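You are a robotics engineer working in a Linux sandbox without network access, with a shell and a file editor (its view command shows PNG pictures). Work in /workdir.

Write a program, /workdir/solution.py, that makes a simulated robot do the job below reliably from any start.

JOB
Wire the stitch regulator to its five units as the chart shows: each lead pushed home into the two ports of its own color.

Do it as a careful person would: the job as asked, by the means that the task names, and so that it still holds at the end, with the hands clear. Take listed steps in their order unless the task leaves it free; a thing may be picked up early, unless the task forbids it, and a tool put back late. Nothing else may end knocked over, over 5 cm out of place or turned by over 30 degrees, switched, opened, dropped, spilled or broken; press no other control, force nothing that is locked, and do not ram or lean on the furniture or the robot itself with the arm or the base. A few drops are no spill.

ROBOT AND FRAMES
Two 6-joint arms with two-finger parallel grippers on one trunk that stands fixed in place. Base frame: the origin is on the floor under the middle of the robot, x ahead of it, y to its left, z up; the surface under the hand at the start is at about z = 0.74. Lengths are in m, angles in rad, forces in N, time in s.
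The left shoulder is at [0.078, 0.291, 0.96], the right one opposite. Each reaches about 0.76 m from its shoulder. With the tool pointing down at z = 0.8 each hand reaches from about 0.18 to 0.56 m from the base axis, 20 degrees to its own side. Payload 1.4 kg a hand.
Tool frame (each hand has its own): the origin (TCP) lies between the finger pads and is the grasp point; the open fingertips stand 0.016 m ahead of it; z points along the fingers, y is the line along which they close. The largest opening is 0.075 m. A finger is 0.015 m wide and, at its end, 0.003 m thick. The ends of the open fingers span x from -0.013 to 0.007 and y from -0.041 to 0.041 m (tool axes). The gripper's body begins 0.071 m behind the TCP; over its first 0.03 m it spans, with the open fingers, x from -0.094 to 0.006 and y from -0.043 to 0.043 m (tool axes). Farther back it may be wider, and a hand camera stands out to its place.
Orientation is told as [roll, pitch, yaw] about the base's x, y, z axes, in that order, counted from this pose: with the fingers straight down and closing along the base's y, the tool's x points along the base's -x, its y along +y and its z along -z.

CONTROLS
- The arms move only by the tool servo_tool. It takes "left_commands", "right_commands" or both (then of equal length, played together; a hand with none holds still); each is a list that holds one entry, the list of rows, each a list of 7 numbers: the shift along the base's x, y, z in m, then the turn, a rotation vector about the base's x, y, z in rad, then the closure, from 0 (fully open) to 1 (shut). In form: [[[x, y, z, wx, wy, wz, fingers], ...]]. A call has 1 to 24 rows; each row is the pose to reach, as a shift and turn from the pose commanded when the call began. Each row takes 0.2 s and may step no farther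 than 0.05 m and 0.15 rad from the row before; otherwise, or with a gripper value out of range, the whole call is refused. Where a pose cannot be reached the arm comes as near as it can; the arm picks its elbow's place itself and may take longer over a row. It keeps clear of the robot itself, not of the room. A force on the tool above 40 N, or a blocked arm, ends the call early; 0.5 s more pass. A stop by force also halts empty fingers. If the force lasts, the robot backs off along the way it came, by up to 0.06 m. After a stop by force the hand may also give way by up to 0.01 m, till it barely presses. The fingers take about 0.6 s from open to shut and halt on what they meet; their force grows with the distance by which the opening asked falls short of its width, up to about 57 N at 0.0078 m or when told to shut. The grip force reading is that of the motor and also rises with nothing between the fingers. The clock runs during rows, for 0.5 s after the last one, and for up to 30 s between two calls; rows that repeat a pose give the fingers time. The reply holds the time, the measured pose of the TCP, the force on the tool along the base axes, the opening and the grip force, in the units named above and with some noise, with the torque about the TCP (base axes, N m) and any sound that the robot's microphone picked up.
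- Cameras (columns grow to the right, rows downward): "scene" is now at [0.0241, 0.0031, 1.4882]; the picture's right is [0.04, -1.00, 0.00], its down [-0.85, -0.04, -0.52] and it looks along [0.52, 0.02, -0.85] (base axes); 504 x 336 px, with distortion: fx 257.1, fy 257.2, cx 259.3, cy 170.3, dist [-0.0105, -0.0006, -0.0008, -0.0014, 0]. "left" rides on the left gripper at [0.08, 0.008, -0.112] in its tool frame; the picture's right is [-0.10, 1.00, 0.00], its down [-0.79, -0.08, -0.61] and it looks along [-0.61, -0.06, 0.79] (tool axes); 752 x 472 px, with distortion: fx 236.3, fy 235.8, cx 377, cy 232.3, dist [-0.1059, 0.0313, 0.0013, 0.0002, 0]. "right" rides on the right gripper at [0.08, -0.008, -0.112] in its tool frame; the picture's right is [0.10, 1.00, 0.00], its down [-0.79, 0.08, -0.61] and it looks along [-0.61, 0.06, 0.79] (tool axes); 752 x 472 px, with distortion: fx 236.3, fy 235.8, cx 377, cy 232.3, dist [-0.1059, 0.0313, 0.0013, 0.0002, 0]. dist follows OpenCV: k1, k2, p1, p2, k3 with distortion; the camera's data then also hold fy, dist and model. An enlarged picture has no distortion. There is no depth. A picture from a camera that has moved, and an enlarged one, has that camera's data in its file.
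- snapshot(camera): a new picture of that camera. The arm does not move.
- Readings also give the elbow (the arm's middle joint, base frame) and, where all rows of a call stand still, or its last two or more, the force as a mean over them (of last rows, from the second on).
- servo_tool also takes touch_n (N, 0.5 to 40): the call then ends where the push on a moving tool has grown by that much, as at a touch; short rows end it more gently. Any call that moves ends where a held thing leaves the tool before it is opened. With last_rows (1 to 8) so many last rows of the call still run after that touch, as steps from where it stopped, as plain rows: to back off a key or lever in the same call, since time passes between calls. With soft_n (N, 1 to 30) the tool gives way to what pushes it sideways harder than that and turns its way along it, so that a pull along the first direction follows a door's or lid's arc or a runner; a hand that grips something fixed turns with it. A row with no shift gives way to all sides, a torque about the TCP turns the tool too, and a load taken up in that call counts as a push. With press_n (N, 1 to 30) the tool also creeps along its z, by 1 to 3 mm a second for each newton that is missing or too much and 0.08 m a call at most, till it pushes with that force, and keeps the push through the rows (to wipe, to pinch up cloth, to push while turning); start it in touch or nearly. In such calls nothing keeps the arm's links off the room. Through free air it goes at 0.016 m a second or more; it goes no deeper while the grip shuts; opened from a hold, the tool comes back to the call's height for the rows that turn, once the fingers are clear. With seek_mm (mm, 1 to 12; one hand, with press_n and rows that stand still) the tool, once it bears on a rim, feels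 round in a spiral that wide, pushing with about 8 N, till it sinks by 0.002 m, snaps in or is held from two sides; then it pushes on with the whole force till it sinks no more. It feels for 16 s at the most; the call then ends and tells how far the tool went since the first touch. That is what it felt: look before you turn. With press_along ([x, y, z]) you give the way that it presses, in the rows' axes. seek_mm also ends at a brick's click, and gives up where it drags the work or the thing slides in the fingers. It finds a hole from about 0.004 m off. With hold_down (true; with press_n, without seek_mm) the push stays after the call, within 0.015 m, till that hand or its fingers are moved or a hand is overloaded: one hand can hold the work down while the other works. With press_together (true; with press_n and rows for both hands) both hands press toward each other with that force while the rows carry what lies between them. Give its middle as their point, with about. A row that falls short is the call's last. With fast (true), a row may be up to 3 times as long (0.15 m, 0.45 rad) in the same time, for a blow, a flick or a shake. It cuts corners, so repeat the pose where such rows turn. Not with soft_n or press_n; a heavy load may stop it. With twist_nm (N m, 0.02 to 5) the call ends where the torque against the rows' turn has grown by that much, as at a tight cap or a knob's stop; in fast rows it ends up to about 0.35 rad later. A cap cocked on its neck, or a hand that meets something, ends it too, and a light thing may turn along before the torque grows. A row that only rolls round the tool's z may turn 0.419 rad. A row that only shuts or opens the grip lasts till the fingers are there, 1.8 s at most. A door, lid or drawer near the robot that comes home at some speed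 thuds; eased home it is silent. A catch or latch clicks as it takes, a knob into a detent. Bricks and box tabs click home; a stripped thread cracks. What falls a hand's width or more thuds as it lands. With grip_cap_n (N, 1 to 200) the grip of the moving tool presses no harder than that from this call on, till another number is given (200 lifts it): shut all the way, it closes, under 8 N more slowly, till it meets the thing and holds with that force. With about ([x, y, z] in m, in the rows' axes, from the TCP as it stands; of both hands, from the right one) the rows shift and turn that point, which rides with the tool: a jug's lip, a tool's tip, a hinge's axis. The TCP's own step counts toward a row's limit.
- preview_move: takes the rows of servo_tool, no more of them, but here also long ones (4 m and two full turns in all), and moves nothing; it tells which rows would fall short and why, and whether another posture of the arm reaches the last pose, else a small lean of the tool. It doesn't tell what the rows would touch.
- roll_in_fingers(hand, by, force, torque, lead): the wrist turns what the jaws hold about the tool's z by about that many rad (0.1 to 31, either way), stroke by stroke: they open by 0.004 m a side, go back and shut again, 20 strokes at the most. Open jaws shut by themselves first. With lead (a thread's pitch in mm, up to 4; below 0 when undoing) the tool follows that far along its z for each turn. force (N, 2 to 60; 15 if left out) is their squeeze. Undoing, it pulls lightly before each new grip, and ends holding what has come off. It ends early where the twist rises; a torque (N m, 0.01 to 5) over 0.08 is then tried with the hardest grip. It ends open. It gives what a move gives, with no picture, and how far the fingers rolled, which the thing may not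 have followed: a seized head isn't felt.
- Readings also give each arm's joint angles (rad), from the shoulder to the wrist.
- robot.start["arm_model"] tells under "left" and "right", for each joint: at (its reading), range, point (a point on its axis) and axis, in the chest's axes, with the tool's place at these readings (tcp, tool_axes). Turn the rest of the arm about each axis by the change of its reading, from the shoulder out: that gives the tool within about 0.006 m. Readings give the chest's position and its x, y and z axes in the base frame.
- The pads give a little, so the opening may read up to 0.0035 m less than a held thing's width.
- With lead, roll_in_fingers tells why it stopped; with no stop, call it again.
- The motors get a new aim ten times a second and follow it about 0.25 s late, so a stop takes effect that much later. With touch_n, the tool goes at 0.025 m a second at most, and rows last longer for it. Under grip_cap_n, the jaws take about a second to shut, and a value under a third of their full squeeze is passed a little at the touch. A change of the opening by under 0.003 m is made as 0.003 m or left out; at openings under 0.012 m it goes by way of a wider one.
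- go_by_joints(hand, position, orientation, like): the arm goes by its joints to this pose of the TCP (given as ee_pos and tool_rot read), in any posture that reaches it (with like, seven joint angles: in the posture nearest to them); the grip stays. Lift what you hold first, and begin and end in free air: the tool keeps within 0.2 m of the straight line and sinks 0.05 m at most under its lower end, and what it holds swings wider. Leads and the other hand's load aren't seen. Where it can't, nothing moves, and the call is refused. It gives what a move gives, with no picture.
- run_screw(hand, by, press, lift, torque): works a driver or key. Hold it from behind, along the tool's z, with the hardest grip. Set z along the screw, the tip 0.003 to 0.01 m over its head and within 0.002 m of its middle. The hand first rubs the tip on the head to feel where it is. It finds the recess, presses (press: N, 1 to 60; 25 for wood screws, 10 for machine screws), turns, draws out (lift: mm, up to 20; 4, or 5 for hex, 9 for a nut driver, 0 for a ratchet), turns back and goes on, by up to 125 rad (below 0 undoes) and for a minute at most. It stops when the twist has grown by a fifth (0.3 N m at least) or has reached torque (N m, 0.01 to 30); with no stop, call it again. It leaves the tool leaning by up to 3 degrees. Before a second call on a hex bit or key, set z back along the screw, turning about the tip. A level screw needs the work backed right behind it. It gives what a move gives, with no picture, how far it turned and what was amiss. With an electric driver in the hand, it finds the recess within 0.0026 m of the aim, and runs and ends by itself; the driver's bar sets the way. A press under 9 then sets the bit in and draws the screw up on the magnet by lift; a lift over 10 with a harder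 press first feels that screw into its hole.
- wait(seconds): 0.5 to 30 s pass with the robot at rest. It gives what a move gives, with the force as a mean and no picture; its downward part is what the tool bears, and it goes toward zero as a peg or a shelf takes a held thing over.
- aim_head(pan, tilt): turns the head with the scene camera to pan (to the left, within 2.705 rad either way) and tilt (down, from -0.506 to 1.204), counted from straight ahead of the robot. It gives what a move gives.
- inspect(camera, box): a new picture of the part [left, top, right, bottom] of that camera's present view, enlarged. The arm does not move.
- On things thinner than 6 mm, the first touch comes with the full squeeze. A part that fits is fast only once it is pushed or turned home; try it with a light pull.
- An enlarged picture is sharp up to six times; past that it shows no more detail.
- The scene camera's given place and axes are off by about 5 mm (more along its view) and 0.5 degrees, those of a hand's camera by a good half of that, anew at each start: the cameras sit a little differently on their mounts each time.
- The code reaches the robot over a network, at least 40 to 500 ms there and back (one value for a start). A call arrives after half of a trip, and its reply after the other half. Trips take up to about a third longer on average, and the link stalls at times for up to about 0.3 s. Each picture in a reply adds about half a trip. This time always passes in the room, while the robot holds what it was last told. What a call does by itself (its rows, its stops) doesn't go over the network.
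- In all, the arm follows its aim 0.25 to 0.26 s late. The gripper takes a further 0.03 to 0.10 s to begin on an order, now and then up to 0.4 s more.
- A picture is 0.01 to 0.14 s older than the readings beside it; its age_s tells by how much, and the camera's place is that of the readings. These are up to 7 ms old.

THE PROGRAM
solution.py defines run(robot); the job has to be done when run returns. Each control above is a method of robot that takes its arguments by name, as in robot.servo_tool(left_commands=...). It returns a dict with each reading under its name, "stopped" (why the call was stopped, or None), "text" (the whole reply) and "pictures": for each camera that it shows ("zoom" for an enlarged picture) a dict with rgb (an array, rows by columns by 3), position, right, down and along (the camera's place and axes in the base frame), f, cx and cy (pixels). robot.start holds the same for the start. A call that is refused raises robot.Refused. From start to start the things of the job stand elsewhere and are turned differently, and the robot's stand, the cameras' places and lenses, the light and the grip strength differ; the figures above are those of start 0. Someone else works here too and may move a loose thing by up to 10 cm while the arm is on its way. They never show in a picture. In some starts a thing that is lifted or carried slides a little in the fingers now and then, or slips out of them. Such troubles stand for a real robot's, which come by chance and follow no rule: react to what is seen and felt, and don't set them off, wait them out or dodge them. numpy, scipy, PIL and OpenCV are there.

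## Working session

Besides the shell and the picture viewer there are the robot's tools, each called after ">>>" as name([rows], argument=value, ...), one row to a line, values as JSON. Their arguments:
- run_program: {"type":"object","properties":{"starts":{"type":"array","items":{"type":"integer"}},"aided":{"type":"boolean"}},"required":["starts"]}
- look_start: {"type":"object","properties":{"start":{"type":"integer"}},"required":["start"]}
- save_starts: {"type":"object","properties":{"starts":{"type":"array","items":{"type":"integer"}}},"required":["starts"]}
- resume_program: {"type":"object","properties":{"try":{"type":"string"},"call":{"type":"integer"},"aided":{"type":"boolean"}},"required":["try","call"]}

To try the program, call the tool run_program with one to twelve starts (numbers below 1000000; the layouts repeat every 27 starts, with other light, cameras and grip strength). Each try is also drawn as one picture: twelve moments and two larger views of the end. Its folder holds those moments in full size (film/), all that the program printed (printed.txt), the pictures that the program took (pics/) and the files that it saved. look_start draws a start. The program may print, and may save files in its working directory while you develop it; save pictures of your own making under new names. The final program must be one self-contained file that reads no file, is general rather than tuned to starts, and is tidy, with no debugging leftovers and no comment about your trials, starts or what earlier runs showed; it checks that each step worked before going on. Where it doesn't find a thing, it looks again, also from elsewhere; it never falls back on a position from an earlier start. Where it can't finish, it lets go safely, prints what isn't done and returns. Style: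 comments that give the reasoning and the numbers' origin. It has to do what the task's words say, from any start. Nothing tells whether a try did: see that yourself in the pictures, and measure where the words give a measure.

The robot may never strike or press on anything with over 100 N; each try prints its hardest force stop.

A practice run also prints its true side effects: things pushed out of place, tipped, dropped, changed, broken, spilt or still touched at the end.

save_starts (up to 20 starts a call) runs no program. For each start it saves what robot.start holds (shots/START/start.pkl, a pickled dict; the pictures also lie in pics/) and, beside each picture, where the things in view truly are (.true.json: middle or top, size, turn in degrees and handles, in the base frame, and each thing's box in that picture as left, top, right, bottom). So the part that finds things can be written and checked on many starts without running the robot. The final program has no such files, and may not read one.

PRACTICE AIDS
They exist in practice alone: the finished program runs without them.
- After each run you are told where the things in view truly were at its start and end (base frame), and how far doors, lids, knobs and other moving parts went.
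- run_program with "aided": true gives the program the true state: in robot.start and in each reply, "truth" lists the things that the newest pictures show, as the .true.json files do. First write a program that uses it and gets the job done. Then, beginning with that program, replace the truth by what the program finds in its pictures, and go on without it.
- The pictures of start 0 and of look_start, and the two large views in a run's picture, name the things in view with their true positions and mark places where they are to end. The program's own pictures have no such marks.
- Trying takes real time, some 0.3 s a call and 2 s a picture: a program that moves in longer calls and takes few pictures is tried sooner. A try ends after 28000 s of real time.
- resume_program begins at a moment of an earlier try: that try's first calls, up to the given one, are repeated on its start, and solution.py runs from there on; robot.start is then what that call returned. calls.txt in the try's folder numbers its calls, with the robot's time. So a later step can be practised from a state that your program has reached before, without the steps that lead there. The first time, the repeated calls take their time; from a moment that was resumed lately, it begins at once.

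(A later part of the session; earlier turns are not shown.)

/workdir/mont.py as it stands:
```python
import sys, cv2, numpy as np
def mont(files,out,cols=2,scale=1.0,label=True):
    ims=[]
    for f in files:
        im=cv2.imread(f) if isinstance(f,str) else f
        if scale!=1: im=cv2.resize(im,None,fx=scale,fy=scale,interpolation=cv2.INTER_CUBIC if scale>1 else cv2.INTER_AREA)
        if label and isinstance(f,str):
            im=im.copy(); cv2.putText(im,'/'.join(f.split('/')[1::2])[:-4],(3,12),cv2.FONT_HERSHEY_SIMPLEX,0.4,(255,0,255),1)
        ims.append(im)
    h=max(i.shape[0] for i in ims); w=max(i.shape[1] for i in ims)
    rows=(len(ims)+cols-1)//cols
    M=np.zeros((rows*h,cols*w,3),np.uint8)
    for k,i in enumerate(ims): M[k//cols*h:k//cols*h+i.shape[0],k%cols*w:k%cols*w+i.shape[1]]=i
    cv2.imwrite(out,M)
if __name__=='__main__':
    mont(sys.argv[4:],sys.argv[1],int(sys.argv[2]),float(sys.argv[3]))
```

>>> run_program(starts=[0,1,2,5], aided=true)

```text
start 0: the program ran to its end; ended at 1159 s after 657 calls; force stops 0; side effects: none; picture: runs/022_start0/film.png
truly, at the start (base frame, m): black lead middle [0.439, 0.34, 0.743]; black plug middle [0.357, 0.412, 0.747], turned 72.0 degrees; black plug middle [0.33, 0.332, 0.747], turned 72.0 degrees; yellow lead middle [0.517, 0.195, 0.743]; yellow plug middle [0.426, 0.207, 0.747], turned 121.0 degrees; yellow plug middle [0.47, 0.135, 0.747], turned 121.0 degrees; green lead middle [0.534, 0.041, 0.754]; green plug middle [0.492, 0.065, 0.747], turned 84.0 degrees; green plug middle [0.484, -0.018, 0.747], turned 84.0 degrees; blue lead middle [0.423, -0.13, 0.743]; blue plug middle [0.334, -0.068, 0.747], turned 78.0 degrees; blue plug middle [0.316, -0.15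, 0.747], turned 78.0 degrees; red lead middle [0.494, -0.267, 0.743]; red plug middle [0.389, -0.3, 0.747], turned 126.0 degrees; red plug middle [0.439, -0.368, 0.747], turned 126.0 degrees
truly, at the end (base frame, m): black lead middle [0.495, 0.265, 0.761]; black plug middle [0.53, 0.385, 0.782], turned -90.0 degrees; black plug middle [0.53, 0.15, 0.782], turned -90.0 degrees; yellow lead middle [0.518, 0.209, 0.763]; yellow plug middle [0.531, 0.305, 0.782], turned -90.0 degrees; yellow plug middle [0.531, 0.1, 0.782], turned -90.0 degrees; green lead middle [0.473, 0.143, 0.788]; green plug middle [0.531, 0.05, 0.782], turned -91.0 degrees; green plug middle [0.531, 0.228, 0.782], turned -90.0 degrees; blue lead middle [0.505, -0.094, 0.763]; blue plug middle [0.529, 0.0, 0.782], turned -90.0 degrees; blue plug middle [0.529, -0.155, 0.782], turned -90.0 degrees; red lead middle [0.508, -0.156, 0.761]; red plug middle [0.54, -0.05, 0.782], turned -90.0 degrees; red plug middle [0.529, -0.265, 0.782], turned -90.0 degrees
467 SETBACK the plug lies otherwise than planned
473 SETBACK the plug lies otherwise than planned
479 SETBACK the plug lies otherwise than planned
485 SETBACK the plug lies otherwise than planned
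491 SETBACK the plug lies otherwise than planned
512 SETBACK the plug lies otherwise than planned
filled [0, 1, 2, 3, 4, 5, 6, 7, 8, 9]
calls 657 clock 1156.0

start 1: the program ran to its end; ended at 347 s after 239 calls; force stops 0; side effects: none; picture: runs/022_start1/film.png
truly, at the start (base frame, m): black lead middle [0.478, 0.405, 0.743]; black plug middle [0.427, 0.458, 0.747], turned 79.0 degrees; black plug middle [0.411, 0.375, 0.747], turned 79.0 degrees; yellow lead middle [0.469, 0.252, 0.743]; yellow plug middle [0.383, 0.304, 0.747], turned 112.0 degrees; yellow plug middle [0.414, 0.226, 0.747], turned 112.0 degrees; green lead middle [0.386, 0.155, 0.743]; green plug middle [0.276, 0.133, 0.747], turned 127.0 degrees; green plug middle [0.326, 0.066, 0.747], turned 127.0 degrees; blue lead middle [0.479, -0.029, 0.743]; blue plug middle [0.407, 0.015, 0.747], turned 121.0 degrees; blue plug middle [0.451, -0.056, 0.747], turned 121.0 degrees; red lead middle [0.493, -0.217, 0.744]; red plug middle [0.439, -0.21, 0.747], turned 96.0 degrees; red plug middle [0.448, -0.294, 0.747], turned 96.0 degrees
truly, at the end (base frame, m): black lead middle [0.478, 0.405, 0.743]; black plug middle [0.427, 0.458, 0.747], turned 79.0 degrees; black plug middle [0.411, 0.375, 0.747], turned 79.0 degrees; yellow lead middle [0.469, 0.252, 0.743]; yellow plug middle [0.383, 0.304, 0.747], turned 112.0 degrees; yellow plug middle [0.414, 0.226, 0.747], turned 112.0 degrees; green lead middle [0.386, 0.155, 0.743]; green plug middle [0.276, 0.133, 0.747], turned 127.0 degrees; green plug middle [0.326, 0.066, 0.747], turned 128.0 degrees; blue lead middle [0.441, -0.04, 0.765]; blue plug middle [0.479, 0.05, 0.782], turned -90.0 degrees;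 blue plug middle [0.479, -0.105, 0.782], turned -90.0 degrees; red lead middle [0.419, -0.084, 0.758]; red plug middle [0.49, 0.0, 0.782], turned -90.0 degrees; red plug middle [0.355, -0.22, 0.747], turned 175.0 degrees; wiring chart middle [0.742, 0.01, 0.873], turned -89.0 degrees
239 SETBACK in withdraw no free way
239 ERROR Traceback (most recent call last):
  File "solution.py", line 1364, in run
    worker.withdraw()
    ~~~~~~~~~~~~~~~^^
  File "solution.py",
line 1079, in travel
    raise Setback("no free way")
<run_path>.Setback: no free way

During handling of the above exception, another exception occurred:

Traceback (most recent call last):
  File "solution.py", line 1420, in run
    try: _run(SPY)
         ~~~~^^^^^
  File "solution.py", line 1367, in run
    worker.withdraw()
    ~~~~~~~~~~~~~~~^^
  File "solution.py", line 1319, in withdraw
    self.travel(park_pose(hand), CARRY + 0.05)
    ~~~~~~~~~~~^^^^^^^^^^^^^^^^^^^^^^^^^^^^^^^
  File "solution.py", line 1079, in travel
    raise Setback("no free way")
<run_path>.Setback: no free way

calls 239 clock 346.8

start 2: the program ran to its end; ended at 632 s after 414 calls; force stops 0; side effects: none; picture: runs/022_start2/film.png
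truly, at the start (base frame, m): black lead middle [0.46, 0.373, 0.743]; black plug middle [0.387, 0.463, 0.747], turned 87.0 degrees; black plug middle [0.382, 0.379, 0.747], turned 87.0 degrees; yellow lead middle [0.468, 0.157, 0.743]; yellow plug middle [0.405, 0.132, 0.747], turned 101.0 degrees; yellow plug middle [0.42, 0.049, 0.747], turned 102.0 degrees; green lead middle [0.371, 0.07, 0.743]; green plug middle [0.273, 0.139, 0.747], turned 82.0 degrees; green plug middle [0.263, 0.056, 0.747], turned 83.0 degrees; blue lead middle [0.469, -0.086, 0.743]; blue plug middle [0.379, -0.055, 0.747], turned 125.0 degrees; blue plug middle [0.428, -0.124, 0.747], turned 125.0 degrees; red lead middle [0.444, -0.232, 0.743]; red plug middle [0.341, -0.178, 0.747], turned 89.0 degrees; red plug middle [0.339, -0.262, 0.747], turned 89.0 degrees
truly, at the end (base frame, m): black lead middle [0.46, 0.373, 0.743]; black plug middle [0.387, 0.463, 0.747], turned 87.0 degrees; black plug middle [0.382, 0.379, 0.747], turned 87.0 degrees; yellow lead middle [0.419, 0.243, 0.753]; yellow plug middle [0.481, 0.305, 0.782], turned -90.0 degrees; yellow plug middle [0.316, 0.161, 0.748], turned 161.0 degrees; green lead middle [0.371, 0.072, 0.743]; green plug middle [0.274, 0.139, 0.747], turned 83.0 degrees; green plug middle [0.262, 0.056, 0.747], turned 86.0 degrees; blue lead middle [0.458, -0.103, 0.761]; blue plug middle [0.479, 0.0, 0.782], turned -90.0 degrees; red lead middle [0.443, -0.233, 0.743]; red plug middle [0.339, -0.262, 0.747], turned 89.0 degrees; wiring chart middle [0.754, 0.062, 0.873], turned -85.0 degrees; quilting thread cone middle [0.425, 0.6, 0.79], turned -90.0 degrees
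200 SETBACK the tip did not find the port
222 SETBACK the fingers did not get round the plug
414 SETBACK in withdraw no free way
414 ERROR Traceback (most recent call last):
  File "solution.py", line 1364, in run
    worker.withdraw()
    ~~~~~~~~~~~~~~~^^
  File "solution.py",
line 1079, in travel
    raise Setback("no free way")
<run_path>.Setback: no free way

During handling of the above exception, another exception occurred:

Traceback (most recent call last):
  File "solution.py", line 1420, in run
    try: _run(SPY)
         ~~~~^^^^^
  File "solution.py", line 1367, in run
    worker.withdraw()
    ~~~~~~~~~~~~~~~^^
  File "solution.py", line 1319, in withdraw
    self.travel(park_pose(hand), CARRY + 0.05)
    ~~~~~~~~~~~^^^^^^^^^^^^^^^^^^^^^^^^^^^^^^^
  File "solution.py", line 1079, in travel
    raise Setback("no free way")
<run_path>.Setback: no free way

calls 414 clock 632.2

start 5: the program ran to its end; ended at 775 s after 517 calls; force stops 0; side effects: none; picture: runs/022_start5/film.png
truly, at the start (base frame, m): black lead middle [0.452, 0.374, 0.745]; black plug middle [0.389, 0.471, 0.747], turned 75.0 degrees; black plug middle [0.367, 0.39, 0.747], turned 75.0 degrees; yellow lead middle [0.456, 0.236, 0.745]; yellow plug middle [0.402, 0.341, 0.747], turned 69.0 degrees; yellow plug middle [0.372, 0.263, 0.747], turned 69.0 degrees; green lead middle [0.411, 0.059, 0.743]; green plug middle [0.304, 0.089, 0.747], turned 97.0 degrees; green plug middle [0.314, 0.006, 0.747], turned 97.0 degrees; blue lead middle [0.466, -0.095, 0.743]; blue plug middle [0.383, -0.047, 0.747], turned 92.0 degrees; blue plug middle [0.386, -0.13, 0.747], turned 92.0 degrees; red lead middle [0.47, -0.257, 0.743]; red plug middle [0.372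, -0.252, 0.747], turned 118.0 degrees; red plug middle [0.411, -0.326, 0.747], turned 118.0 degrees
truly, at the end (base frame, m): black lead middle [0.396, 0.3, 0.762]; black plug middle [0.48, 0.385, 0.782], turned 91.0 degrees; black plug middle [0.357, 0.182, 0.748], turned 12.0 degrees; yellow lead middle [0.456, 0.202, 0.761]; yellow plug middle [0.481, 0.305, 0.782], turned -90.0 degrees; yellow plug middle [0.481, 0.1, 0.782], turned -90.0 degrees; green lead middle [0.411, 0.059, 0.743]; green plug middle [0.304, 0.089, 0.747], turned 97.0 degrees; green plug middle [0.314, 0.006, 0.747], turned 97.0 degrees; red lead middle [0.47, -0.257, 0.743]; red plug middle [0.372, -0.252, 0.747], turned 118.0 degrees; red plug middle [0.411, -0.326, 0.747], turned 118.0 degrees; wiring chart middle [0.713, 0.092, 0.873], turned -92.0 degrees; quilting thread cone middle [0.425, 0.6, 0.79], turned -90.0 degrees
203 SETBACK the fingers did not get round the plug
209 SETBACK the plug lies otherwise than planned
224 SETBACK the fingers do not hold the plug alone and by its sides
247 SETBACK the plug lies otherwise than planned
253 SETBACK the plug lies otherwise than planned
354 SETBACK the plug lies otherwise than planned
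360 SETBACK the plug lies otherwise than planned
366 SETBACK the plug lies otherwise than planned
391 SETBACK the plug lies otherwise than planned
397 SETBACK the plug lies otherwise than planned
403 SETBACK the plug lies otherwise than planned
409 SETBACK the plug lies otherwise than planned
424 SETBACK the plug lies otherwise than planned
457 SETBACK the fingers did not get round the plug
475 SETBACK the fingers did not get round the plug
493 SETBACK the fingers did not get round the plug
511 SETBACK the fingers did not get round the plug
517 SETBACK the plug lies otherwise than planned
517 SETBACK in withdraw no free way
517 ERROR Traceback (most recent call last):
  File "solution.py", line 1364, in run
    worker.withdraw()
    ~~~~~~~~~~~~~~~^^
  File "solution.py",
line 1079, in travel
    raise Setback("no free way")
<run_path>.Setback: no free way

During handling of the above exception, another exception occurred:

Traceback (most recent call last):
  File "solution.py", line 1420, in run
    try: _run(SPY)
         ~~~~^^^^^
  File "solution.py", line 1367, in run
    worker.withdraw()
    ~~~~~~~~~~~~~~~^^
  File "solution.py", line 1319, in withdraw
    self.travel(park_pose(hand), CARRY + 0.05)
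    ~~~~~~~~~~~^^^^^^^^^^^^^^^^^^^^^^^^^^^^^^^
  File "solution.py", line 1079, in travel
    raise Setback("no free way")
<run_path>.Setback: no free way

calls 517 clock 775.1
```

```bash
cd /workdir; grep -E "STEP|SETB|ERR|!|hold|slid|  in |feel|push|released|SEATED" runs/022_start0/notes.txt | awk '/SEATED/{s=$0; next} {print} END{print s}' | cut -c1-150
```

```text
11 STEP 6.9 left green (-50,15 175) B 25 -> (-186,80 105)
35 STEP 3.8 right yellow (-73,86 212) B 35 -> (-114,-18 285)
59 STEP 1.3 left yellow (-115,-12 257) A 35 -> 4
68   hold [ 0.9 -0.2 -0.2] [-0.3 -0.3  0. ] 1.0 0.0168
71   slid? [-0.1  0.  -0.2] [ 0.  0. -0.] 1.0 0.0168
77   in [ 2.   0.4 -0.7] [0.1 0.2 0.2] [-2.9  1.   0.5]  true [-7. -4.  0.] -90.0 90
79   feel 0 [ 4.9  0.3 -0.2] [ 0.1 -0.3 -0.2] [-2.6  0.4  1.5]  true [-4. -4.  0.] -91.0 90
81   push 15 [13.7  0.4 -0.2] [ 0.3 -0.  -0.2] [-5.5  1.1  0.3] snap true [ 4. -4.  0.] -91.0 90
84   released True true [ 4. -4.  0.] -90.0 90
88 STEP 4.6 left yellow (-129,162 223) B -12 -> (-80,150 45)
104 STEP 1.1 left yellow (-88,158 41) A 35 -> 1
117   hold [ 1.3 -0.1  0.8] [ 0.1 -0.3 -0.1] 1.0 0.017
120   slid? [-0.1 -0.  -0.2] [ 0.  0. -0.] 1.0 0.017
126   in [ 0.9 -0.6 -1.8] [-0.1  0.8  0.1] [-2.3 -0.6  0.4]  true [-9. -5. -1.] -90.0 88
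128   feel 0 [4.1 0.1 0.2] [ 0.1 -0.1  0.1] [-1.7  0.2 -0.3]  true [-5. -4.  0.] -90.0 89
130   push 15 [14.   0.   0.2] [ 0.1 -0.5 -0.1] [-4.   0.5 -1.7] snap true [ 4. -4.  0.] -90.0 90
133   released True true [ 4. -4.  0.] -90.0 90
137 STEP 4.5 right green (-75,-66 239) B 15 -> (-121,-197 300)
152 STEP 1.7 left green (-130,-185 247) A 35 -> 2
169   hold [-0.1 -0.3  1.9] [0.4 0.4 0. ] 1.0 0.017
172   slid? [-0.2  0.1 -0.1] [ 0.  0. -0.] 1.0 0.017
178   in [ 0.3  1.3 -2.3] [ 0.1  0.8 -0. ] [-2.   1.1  0. ]  true [-11.  -3.  -1.] -90.0 89
180   feel 0 [ 4.6  0.2 -0.4] [-0.1 -0.4 -0.2] [-2.7  0.2 -1.1]  true [-6. -4.  0.] -90.0 90
182   push 15 [11.3 -0.4 -0.6] [ 0.2 -0.  -0.5] [-7.8  0.5  2.8]  true [-0. -4.  0.] -90.0 89
184   push 20 [15.3 -0.3 -0.6] [-0.1 -0.5 -0.3] [-6.6 -0.2  2.4] snap true [ 5. -4.  0.] -90.0 90
187   released True true [ 4. -4.  0.] -90.0 89
191 STEP 3.5 left green (-148,47 229) A 15 -> (-80,-42 300)
206 STEP 1.5 left green (-79,-6 270) A 35 -> 5
215   hold [ 1.  -0.1  0.3] [ 0.5 -0.2  0. ] 1.0 0.0168
218   slid? [-0.1  0.  -0.3] [-0.  0.  0.] 0.69 0.0168
224   in [ 1.3  2.  -2. ] [0.3 0.3 0.3] [-4.4  1.9  0.3]  true [-8. -2. -1.] -90.0 89
226   feel 0 [ 1.3  2.1 -2. ] [ 0.5  0.2 -0.1] [-7.3  2.6  0.9]  true [-9. -2. -1.] -90.0 89
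228   feel 1 [ 5.4  0.4 -0.2] [ 0.  -0.5 -0.4] [-1.  -1.3  0.1]  true [-4. -4.  0.] -90.0 90
230   push 15 [10.2  0.1 -0.3] [ 0.4  0.3 -1. ] [-3.1 -0.6  2. ]  true [-0. -4.  0.] -91.0 89
232   push 20 [14.2  0.4 -0.3] [ 0.1  0.3 -0.3] [-2.6 -0.3  0.4] snap true [ 4. -4.  0.] -90.0 89
235   released True true [ 4. -4.  0.] -90.0 90
239 STEP 4.6 right red (-148,-344 216) B 3 -> (-151,-180 90)
254 STEP 4.8 right red (-98,-412 215) B 15 -> (-142,-375 285)
269 STEP 3.0 right red (-143,-373 236) B -12 -> (-87,-422 285)
284 STEP 0.8 right red (-86,-419 262) A 35 -> 9
293   hold [0.5 0.3 0.7] [ 0.6  0.8 -0.1] 1.0 0.017
296   slid? [-0.1  0.1 -0. ] [ 0.  0. -0.] 1.0 0.017
302   in [ 3.1 -0.4 -1.4] [ 0.   0.2 -0.1] [-0.6  0.1  1.1]  true [-0. -5.  0.] -91.0 89
304   feel 0 [ 5.8  1.2 -0. ] [ 0.3 -0.3  0.1] [-0.9  0.1  0.3]  true [ 3. -4.  1.] -91.0 90
306   push 15 [19.9  0.7  0.5] [ 0.3 -2.  -0.3] [-3.8  0.6 -0.7]  true [18. -4.  0.] -91.0 91
308   push 20 [21.8  0.8 -0.2] [-0.2  0.4  0.1] [-9.5  0.5  3.8]  true [19. -4.  1.] -90.0 88
309   ! servo_tool stopped in row 9 (right hand): the arm was blocked; the commanded pose is now the measured one []
310   push 25 [21.2  0.6 -0.5] [-0.  1. -0.] [-0.4  1.1 -5.6]  true [19. -4.  1.] -90.0 88
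311   ! servo_tool stopped in row 9 (right hand): the arm was blocked; the commanded pose is now the measured one []
312   push 25 [21.9  0.7 -0.9] [0.4 1.1 0.2] [-2.4  0.  -2.8]  true [19. -4.  1.] -90.0 88
313   ! servo_tool stopped in row 9 (right hand): the arm was blocked; the commanded pose is now the measured one []
314   push 29 [22.1  0.7 -0.9] [0.4 1.2 0.1] [-4.8  0.7 -5.1]  true [20. -4.  1.] -90.0 88
315   ! servo_tool stopped in row 9 (right hand): the arm was blocked; the commanded pose is now the measured one []
316   push 29 [22.7  0.9 -1.1] [0.4 1.3 0.1] [-4.6  1.  -3.3]  true [20. -4.  1.] -90.0 88
319   released False true [19. -4.  0.] -90.0 90
324 STEP 4.5 left red (-161,-177 174) B 15 -> (-80,-95 75)
339 STEP 1.6 right red (-93,-80 100) A 35 -> 7
348   hold [-0.7  0.3  0.1] [ 0.4 -0.  -0.1] 0.7 0.017
351   slid? [-0. -0. -0.] [-0.  0. -0.] 1.0 0.017
357   in [ 1.   0.3 -2.3] [-0.5  0.3  0.1] [-2.7 -0.8 -0.2]  true [-0. -4. -1.] -90.0 89
359   feel 0 [10.  -0.2  0.1] [ 0.2 -1.4 -0.4] [-4.1 -2.6 -1.6]  true [ 9. -4.  0.] -90.0 90
361   push 15 [21.  -0.1 -0. ] [ 0.  -0.9 -0.3] [0.  2.3 1.4]  true [19. -4.  0.] -90.0 90
363   push 20 [31.5 -0.  -0. ] [ 0.1 -0.7 -0.2] [ 0.1  1.6 -1.5] snap true [30. -4.  0.] -90.0 90
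366   released True true [30. -4.  0.] -90.0 90
370 STEP 3.2 left black (-214,282 162) B -25 -> (-178,127 285)
386 STEP 2.8 left black (-188,362 166) B -12 -> (-143,414 90)
401 STEP 0.6 left black (-140,410 112) A 35 -> 0
410   hold [-0.3 -0.1  0.6] [-0.2 -0.6 -0.1] 1.0 0.017
413   slid? [-0.   0.1 -0.3] [ 0.  0. -0.] 1.0 0.0168
419   in [ 1.3  0.4 -2.9] [-0.2  0.4  0.1] [-4.7 -0.5  1. ]  true [-10.  -4.  -2.] -90.0 89
421   feel 0 [ 1.6  0.3 -2.7] [0.1 0.5 0.4] [-5.1  1.   3.2]  true [-9. -4. -2.] -89.0 89
423   feel 1 [ 1.3  0.6 -2. ] [0.  0.7 0.5] [-3.9  0.5  1.3]  true [-9. -4. -2.] -89.0 89
426   feel 2 [ 4.   0.  -0.1] [0.2 0.2 0.4] [-5.9  0.4  2. ]  true [-7. -4.  0.] -89.0 89
428   push 15 [11.3 -0.3 -0.4] [-0.3  0.5 -0. ] [-4.8 -0.3  3.6] snap true [-0. -4.  0.] -90.0 89
431   released True true [-0. -4.  0.] -90.0 90
435 STEP 3.6 left black (-182,131 211) B -12 -> (-190,144 285)
450 STEP 3.6 left black (-212,141 238) B -12 -> (-190,144 285)
465 STEP 1.5 left black (-218,143 245) A 35 -> 3
467 SETBACK the plug lies otherwise than planned
471 STEP 3.0 left black (-218,143 245) A 35 -> 3
473 SETBACK the plug lies otherwise than planned
477 STEP 4.5 left black (-218,143 245) A 35 -> 3
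479 SETBACK the plug lies otherwise than planned
483 STEP 5.6 right black (-218,143 245) B 35 -> (-190,144 285)
485 SETBACK the plug lies otherwise than planned
489 STEP 6.5 left black (-218,143 245) A 35 -> 3
491 SETBACK the plug lies otherwise than planned
495 STEP 7.6 left black (-218,143 245) B -12 -> (-190,144 285)
510 STEP 8.1 right black (-215,141 250) B 35 -> (-190,144 285)
512 SETBACK the plug lies otherwise than planned
516 STEP 9.0 left black (-215,141 250) A 35 -> 3
525   hold [-0.4 -0.   0.7] [ 1.4 -0.3 -0. ] 1.0 0.017
528   slid? [ 0. -0. -1.] [ 0. -0. -0.] 0.58 0.017
531   hold [-0.2 -0.  -0. ] [0.1 0.1 0.1] 1.0 0.017
534   slid? [-0.   0.   0.1] [ 0.  0. -0.] 1.0 0.017
540   in [ 2.7  0.6 -2.1] [-0.   0.5  0.1] [-3.8  0.9  0.1]  true [-9. -3. -1.] -90.0 89
542   feel 0 [ 4.3 -0.  -0.5] [-0.1  0.1 -0.3] [-7.6  1.5  1.8]  true [-7. -4.  0.] -90.0 90
544   push 15 [11.3 -0.  -0.5] [ 0.3  0.4 -0.4] [-5.4 -0.4  0.5] snap true [-0. -4.  0.] -90.0 89
547   released True true [-0. -4.  0.] -90.0 90
551 STEP 3.4 right blue (-229,-199 167) B -12 -> (-143,-352 300)
567 STEP 3.8 left blue (-211,-116 172) B 15 -> (-127,-62 75)
582 STEP 2.0 right blue (-127,-60 115) A 35 -> 6
591   hold [0.2 0.2 0.3] [-0.6  0.8  0.1] 1.0 0.017
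594   slid? [-0.2 -0.  -0.2] [-0.  0.  0.] 1.0 0.017
600   in [ 1.8 -0.5 -0.6] [-0.6  0.2 -0. ] [-4.1 -2.   2.1]  true [-11.  -5.   0.] -89.0 89
602   feel 0 [ 4.4  0.  -0.4] [-0.3 -0.3  0.2] [-5.1 -1.6  1.5]  true [-8. -4.  0.] -89.0 89
604   push 15 [11.1 -0.3 -0.5] [ 0.1  0.1 -0.2] [-7.  -4.   0.9] snap true [-2. -4.  0.] -90.0 89
607   released True true [-2. -4.  0.] -90.0 89
611 STEP 4.8 right blue (-150,-349 249) B -12 -> (-80,-230 315)
626 STEP 1.2 right blue (-111,-256 283) A 35 -> 8
635   hold [ 0.1  0.1 -0.4] [-0.5  0.3 -0. ] 1.0 0.017
638   slid? [ 0.   0.1 -0. ] [ 0. -0. -0.] 1.0 0.017
644   in [-0.1 -0.9 -3.2] [-0.5  1.1  0.2] [-2.7 -0.8  0.3]  true [-12.  -5.  -2.] -90.0 88
646   feel 0 [ 3.8  0.1 -0.6] [-0.2 -0.1  0.2] [-3.4 -1.   1.3]  true [-8. -4.  0.] -90.0 90
648   push 15 [ 6.4  0.4 -0.6] [-0.3  0.8  0.2] [-7.7 -2.   1.3]  true [-5. -4.  0.] -90.0 89
650   push 20 [10.4  0.2 -0.7] [-0.1  0.1  0.3] [-4.6  0.1  5. ] snap true [-1. -4.  0.] -90.0 90
653   released True true [-2. -4.  0.] -90.0 90
657 SEATED 0:1.2/0.8 1:-0.2/0.6 2:1.5/0.9 3:1.0/0.9 4:-0.5/0.5 5:0.8/0.8 6:0.4/0.8 7:0.5/0.9 8:0.8/0.9 9:-7.2/0.7
```

```bash
cd /workdir && wc -l src/*.py exp/dbg.py dev.py && cat src/a_geo.py src/b_see.py
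```

```text
   78 src/a_geo.py
  187 src/b_see.py
  165 src/c_plug.py
   52 src/d_fingers.py
  225 src/e_hand.py
   48 src/f_room.py
  101 src/g_space.py
   40 src/h_layout.py
  162 src/i_plan.py
  263 src/j_skills.py
   47 src/k_run.py
   55 exp/dbg.py
   43 dev.py
 1466 total
import itertools
from collections import Counter, namedtuple

import cv2
import numpy as np
from scipy.linalg import block_diag
from scipy.ndimage import gaussian_filter1d, map_coordinates
from scipy.spatial.transform import Rotation

# ---------------------------------------------------------------------------
# The things of the job, in metres, as measured in enlarged pictures.
# ---------------------------------------------------------------------------
TABLE = 0.74
# The units stand fixed in one row. Each port: its colour and its place along the row,
# counted to the left from the regulator's middle port.
PORTS = [("black", 0.335), ("yellow", 0.255), ("green", 0.178),
         ("black", 0.100), ("yellow", 0.050), ("green", 0.0), ("blue", -0.050), ("red", -0.100),
         ("blue", -0.205), ("red", -0.315)]
PORT_Z = TABLE + 0.042
PLATE = np.array([0.01505, 0.01355])        # half width and height of a port's plate, inside its white frame
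COLOURS = ["black", "yellow", "green", "blue", "red"]

X, Y, Z = np.eye(3)
DOWN = np.diag([-1.0, 1.0, -1.0])           # the tool's axes at roll = pitch = yaw = 0


def turn(vector):
    return cv2.Rodrigues(np.asarray(vector, float))[0]


def turn_of(matrix):
    return Rotation.from_matrix(matrix).as_rotvec()


def unit(vector):
    return vector / np.linalg.norm(vector, axis=-1, keepdims=True)


def wrap(angle):
    return (angle + np.pi) % (2 * np.pi) - np.pi


class Pose:
    """A place p and axes R (as columns). Small changes are 6 numbers: a shift and a turn about p."""

    def __init__(self, p, R):
        self.p, self.R = np.array(p, float), np.array(R, float)

    def __matmul__(self, other):
        return Pose(self.p + self.R @ other.p, self.R @ other.R)

    def __call__(self, points):
        return np.asarray(points) @ self.R.T + self.p

    def __sub__(self, other):
        return np.r_[self.p - other.p, turn_of(self.R @ other.R.T)]

    def __add__(self, change):
        return Pose(self.p + change[:3], turn(change[3:]) @ self.R)

    def shifted(self, shift):
        return Pose(self.p + shift, self.R)

    def inv(self):
        return Pose(-self.R.T @ self.p, self.R.T)

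    def heading(self):
        return np.arctan2(self.R[1, 0], self.R[0, 0])


def level(p, heading):
    return Pose(p, turn(Z * heading))



def aim(p, yaw, pitch):
    """A tool pose: turned by yaw about the vertical, with the fingers leaning forward by pitch."""
    return Pose(p, turn(Z * yaw) @ turn(-Y * pitch) @ DOWN)

# ---------------------------------------------------------------------------
# Pictures
# ---------------------------------------------------------------------------
# Each colour's hue and half width of hue (degrees), and the saturation that it has at least.
HUES = {"yellow": (52, 26, 0.33), "green": (128, 42, 0.24), "blue": (218, 38, 0.3), "red": (356, 28, 0.35)}


class View:
    """A picture with its lens, and the camera's pose (axes: right, down, along)."""

    def __init__(self, picture, balance=None):
        rgb = np.asarray(picture["rgb"], "f4")[..., :3]
        if balance is None:
            # The light parts of a whole picture are mostly table, which is taken as grey.
            light = rgb.min(2)
            table = np.median(rgb[light >= np.percentile(light, 75)], axis=0) + 1
            balance = table.mean() / table
        self.rgb, self.balance = rgb * balance, balance
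        u, _, v = np.linalg.svd(np.array([picture["right"], picture["down"], picture["along"]], float).T)
        self.told = self.pose = Pose(picture["position"], u @ v)
        self.f = np.array([picture["f"], picture.get("fy", picture["f"])], float)
        self.centre = np.array([picture["cx"], picture["cy"]]) - 0.5     # given from the pixels' corners
        self.dist = np.array(picture.get("dist", np.zeros(5)), float)
        self.maps = {}

    def project(self, points, pose=None):
        pose = pose or self.pose
        seen = (np.asarray(points) - pose.p) @ pose.R
        depth = np.maximum(seen[..., 2], 1e-3)
        a, b = seen[..., 0] / depth, seen[..., 1] / depth
        k1, k2, p1, p2, _ = self.dist
        r = a * a + b * b
        gain = 1 + r * (k1 + r * k2) if k2 >= 0 else 1 + k1 * np.minimum(r, 4) + k2 * np.minimum(r, 4) ** 2
        return np.stack([a * gain + 2 * p1 * a * b + p2 * (r + 2 * a * a),
                         b * gain + p1 * (r + 2 * b * b) + 2 * p2 * a * b], -1) * self.f + self.centre

    def inside(self, uv, margin=1):
        height, width = self.rgb.shape[:2]
        return ((uv > margin) & (uv < np.array([width, height]) - 1 - margin)).all(-1)

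    def warp(self, image, points):
        uv = np.clip(self.project(points), -9, 9999).astype("f4")
        return cv2.remap(image, uv[..., 0], uv[..., 1], cv2.INTER_LINEAR), self.inside(uv)

    def map(self, name):
        """'white': the weakest channel. A colour's name: 0 to 1, how much each pixel has that colour."""
        if name not in self.maps:
            rgb = cv2.GaussianBlur(self.rgb, (0, 0), 0.6)
            if name == "white":
                value = rgb.min(2)
            else:
                # Saturation and hue, so that shade matters little; the 25 keeps the grain of dark parts out.
                strength = (rgb.max(2) - rgb.min(2)) / (rgb.max(2) + 25)
                hue, width, full = HUES[name]
                off = np.abs((cv2.cvtColor(rgb, cv2.COLOR_RGB2HSV)[..., 0] - hue + 180) % 360 - 180)
                value = np.clip(1.5 * strength / full - 0.5, 0, 1) * np.clip((width - off) / 10, 0, 1)
            self.maps[name] = value
        return self.maps[name]


class Camera:
    def __init__(self, robot, name):
        self.robot, self.name, self.lens = robot, name, None

    def whole(self):
        picture = self.robot.snapshot(camera=self.name)["pictures"][self.name]
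        self.lens = View(picture, self.lens and self.lens.balance)
        return self.lens

    def enlarged(self, pose, at, zoom):
        """An enlarged picture round a point, for a camera that now has this pose."""
        size = np.array(self.lens.rgb.shape[1::-1])
        half = size / (2 * zoom)
        middle = np.clip(self.lens.project(at, pose), half, size - half)
        box = [int(v) for v in (*(middle - half), *(middle + half))]
        return View(self.robot.inspect(camera=self.name, box=box)["pictures"]["zoom"], self.lens.balance)


def sample(image, uv):
    return map_coordinates(image, [uv[..., 1], uv[..., 0]], order=1, mode="nearest")


def solve(residual, spread, information, start=None, steps=6):
    """Robust Gauss-Newton. residual(x) has errors of about spread, with outliers; x has the prior mean 0
    and the given information matrix. Returns x, the data's own information and the last residuals."""
    x = np.zeros(len(information)) if start is None else np.array(start, float)
    for _ in range(steps):
        r = residual(x)
        J = np.stack([residual(x + d) - r for d in np.eye(len(x)) * 1e-6], 1) / 1e-6
        weight = 1 / (spread ** 2 + r ** 2)
        H = J.T @ (J * weight[:, None])
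        x = x - np.linalg.solve(H + information, J.T @ (weight * r) + information @ x)
    return x, H, residual(x)


def information_of(*deviations):
    return np.diag(1 / np.hstack(deviations) ** 2)


def strongest(profiles, offsets):
    """Where each profile peaks (between its samples, by a parabola), and how high."""
    rows = np.arange(len(profiles))
    k = profiles[:, 1:-1].argmax(1) + 1
    a, b, c = profiles[rows, k - 1], profiles[rows, k], profiles[rows, k + 1]
    between = np.clip(0.5 * (a - c) / np.minimum(a - 2 * b + c, -1e-9), -1, 1)
    return offsets[k] + between * (offsets[1] - offsets[0]), np.where((b >= a) & (b >= c), b, 0)


# ---------------------------------------------------------------------------
# The row of ports. Its frame: origin in the regulator's middle port, x into the ports, y along the row.
# ---------------------------------------------------------------------------
def plate_spots(view, row, reach):
    """The middles of the coloured plates, each sought within reach of where it is expected."""
    step = 0.001
    span = np.arange(-reach - 0.02, reach + 0.02 + step / 2, step)
    a, b = np.abs(np.meshgrid(*[np.arange(-0.02, 0.02 + step / 2, step)] * 2))
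    ring = ((a < PLATE[0]) & (b < PLATE[1]) & ((a > 0.006) | (b > 0.004))).astype("f4")
    pattern = ring / ring.sum() - (1 - ring) / (1 - ring).sum()
    points, spots = [], []
    for colour, along in PORTS:
        if colour == "black":
            continue
        ys, zs = np.meshgrid(span + along, span)
        flat, _ = view.warp(view.map(colour), row(np.stack([0 * ys, ys, zs], -1)))
        _, score, _, (i, k) = cv2.minMaxLoc(cv2.matchTemplate(flat, pattern, cv2.TM_CCORR))
        if score > 0.45:
            points.append(row([0, along, 0]))
            spots.append(view.project(row([0, along + i * step - reach, k * step - reach])))
    return np.array(points), np.array(spots)


def frame_edges(view, row, pose, reach):
    """Points on the inner edge of the plates' white frames: the model's point, the pixel found for it,
    the edge's normal there, and 2 * port + (1 if upright). Only edges with the plate's colour inside and
    white outside count."""
    t = np.linspace(-0.85, 0.85, 8)
    sides = [((s, u), (s, 0)) for s in (-1, 1) for u in t] + [((u, s), (0, s)) for s in (-1, 1) for u in t]
    spot = np.array([[0, along + a * PLATE[0], b * PLATE[1]] for _, along in PORTS for (a, b), _ in sides])
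    out = np.array([[0, a, b] for _ in PORTS for _, (a, b) in sides], float)
    port = np.repeat(np.arange(len(PORTS)), len(sides))
    offsets = np.arange(-reach, reach + 1e-9, 0.0001)
    uv = view.project(row(spot[:, None] + offsets[:, None] * out[:, None]), pose)
    white = view.map("white")
    found, rise = strongest(gaussian_filter1d(sample(white, uv), 2, axis=1, order=1), offsets)

    def pixel(shift):
        return view.project(row(spot + (found + shift)[:, None] * out), pose)

    edge, inner, line = pixel(0), pixel(-0.0017), pixel(0.0006)
    good = view.inside(uv).all(1) & (rise > 0) & (sample(white, line) > 1.25 * sample(white, inner) + 8)
    good &= np.linalg.norm(edge - inner, axis=1) > 0.7
    colours = np.array([colour for colour, _ in PORTS])[port]
    for colour in COLOURS[1:]:
        has = sample(view.map(colour), inner) > 0.3
        good &= np.where(colours == colour, has, ~has | (colours != "black"))
    good &= (colours != "black") | (sample(white, pixel(0.0026)) < 0.8 * sample(white, line))
    tangent = view.project(row(spot + found[:, None] * out + 1e-3 * np.cross(out, X)), pose) - edge
    normal = unit(tangent[:, ::-1] * [1, -1] + 1e-9)
    normal *= np.sign((normal * (edge - inner)).sum(1, keepdims=True))
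    return row(spot)[good], edge[good], normal[good], (2 * port + (out[:, 1] != 0))[good]


def fit_row(view, row, covariance, reach=0.0):
    """The camera's pose as the ports show it. Returns the change of view.pose, the picture's information
    on it and the number of edge points that fit at each port; None if too little of the row is seen."""
    prior = np.linalg.inv(covariance)
    change = np.zeros(6)
    if reach:
        points, spots = plate_spots(view, row, reach)
        if len(points):
            pixel = view.f[0] / np.linalg.norm(points - view.pose.p, axis=1)
            change, _, _ = solve(lambda x: ((view.project(points, view.pose + x) - spots) / pixel[:, None]).ravel(),
                                 0.002, prior, steps=12)
    # Blur draws the thin frame's inner edge inward; that shift, in pixels, is fitted as a seventh number.
    prior, change = block_diag(prior, 4.0 if view.dist.any() else 50.0), np.r_[change, 0]
    for band in (0.005, 0.003, 0.0015, 0.0012):
        points, edge, normal, kind = frame_edges(view, row, view.pose + change[:6], band)
        if len(points) < 16:
            return None
        spread = max(0.35, 0.12 * band * view.f[0] / np.linalg.norm(points - view.pose.p, axis=1).min())
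        change, H, error = solve(lambda x: ((view.project(points, view.pose + x[:6]) - edge) * normal).sum(1) - x[6],
                                 spread, prior, change, 4)
    fitting = np.abs(error) < 0.8
    fits = np.bincount(kind[fitting], minlength=2 * len(PORTS)).reshape(-1, 2).min(1)    # both ways, at each port
    information = H[:6, :6] - np.outer(H[:6, 6], H[6, :6]) / (H[6, 6] + prior[6, 6])
    return (change[:6], information, fits) if (fits >= 4).sum() >= 2 and fitting.mean() > 0.7 else None
```

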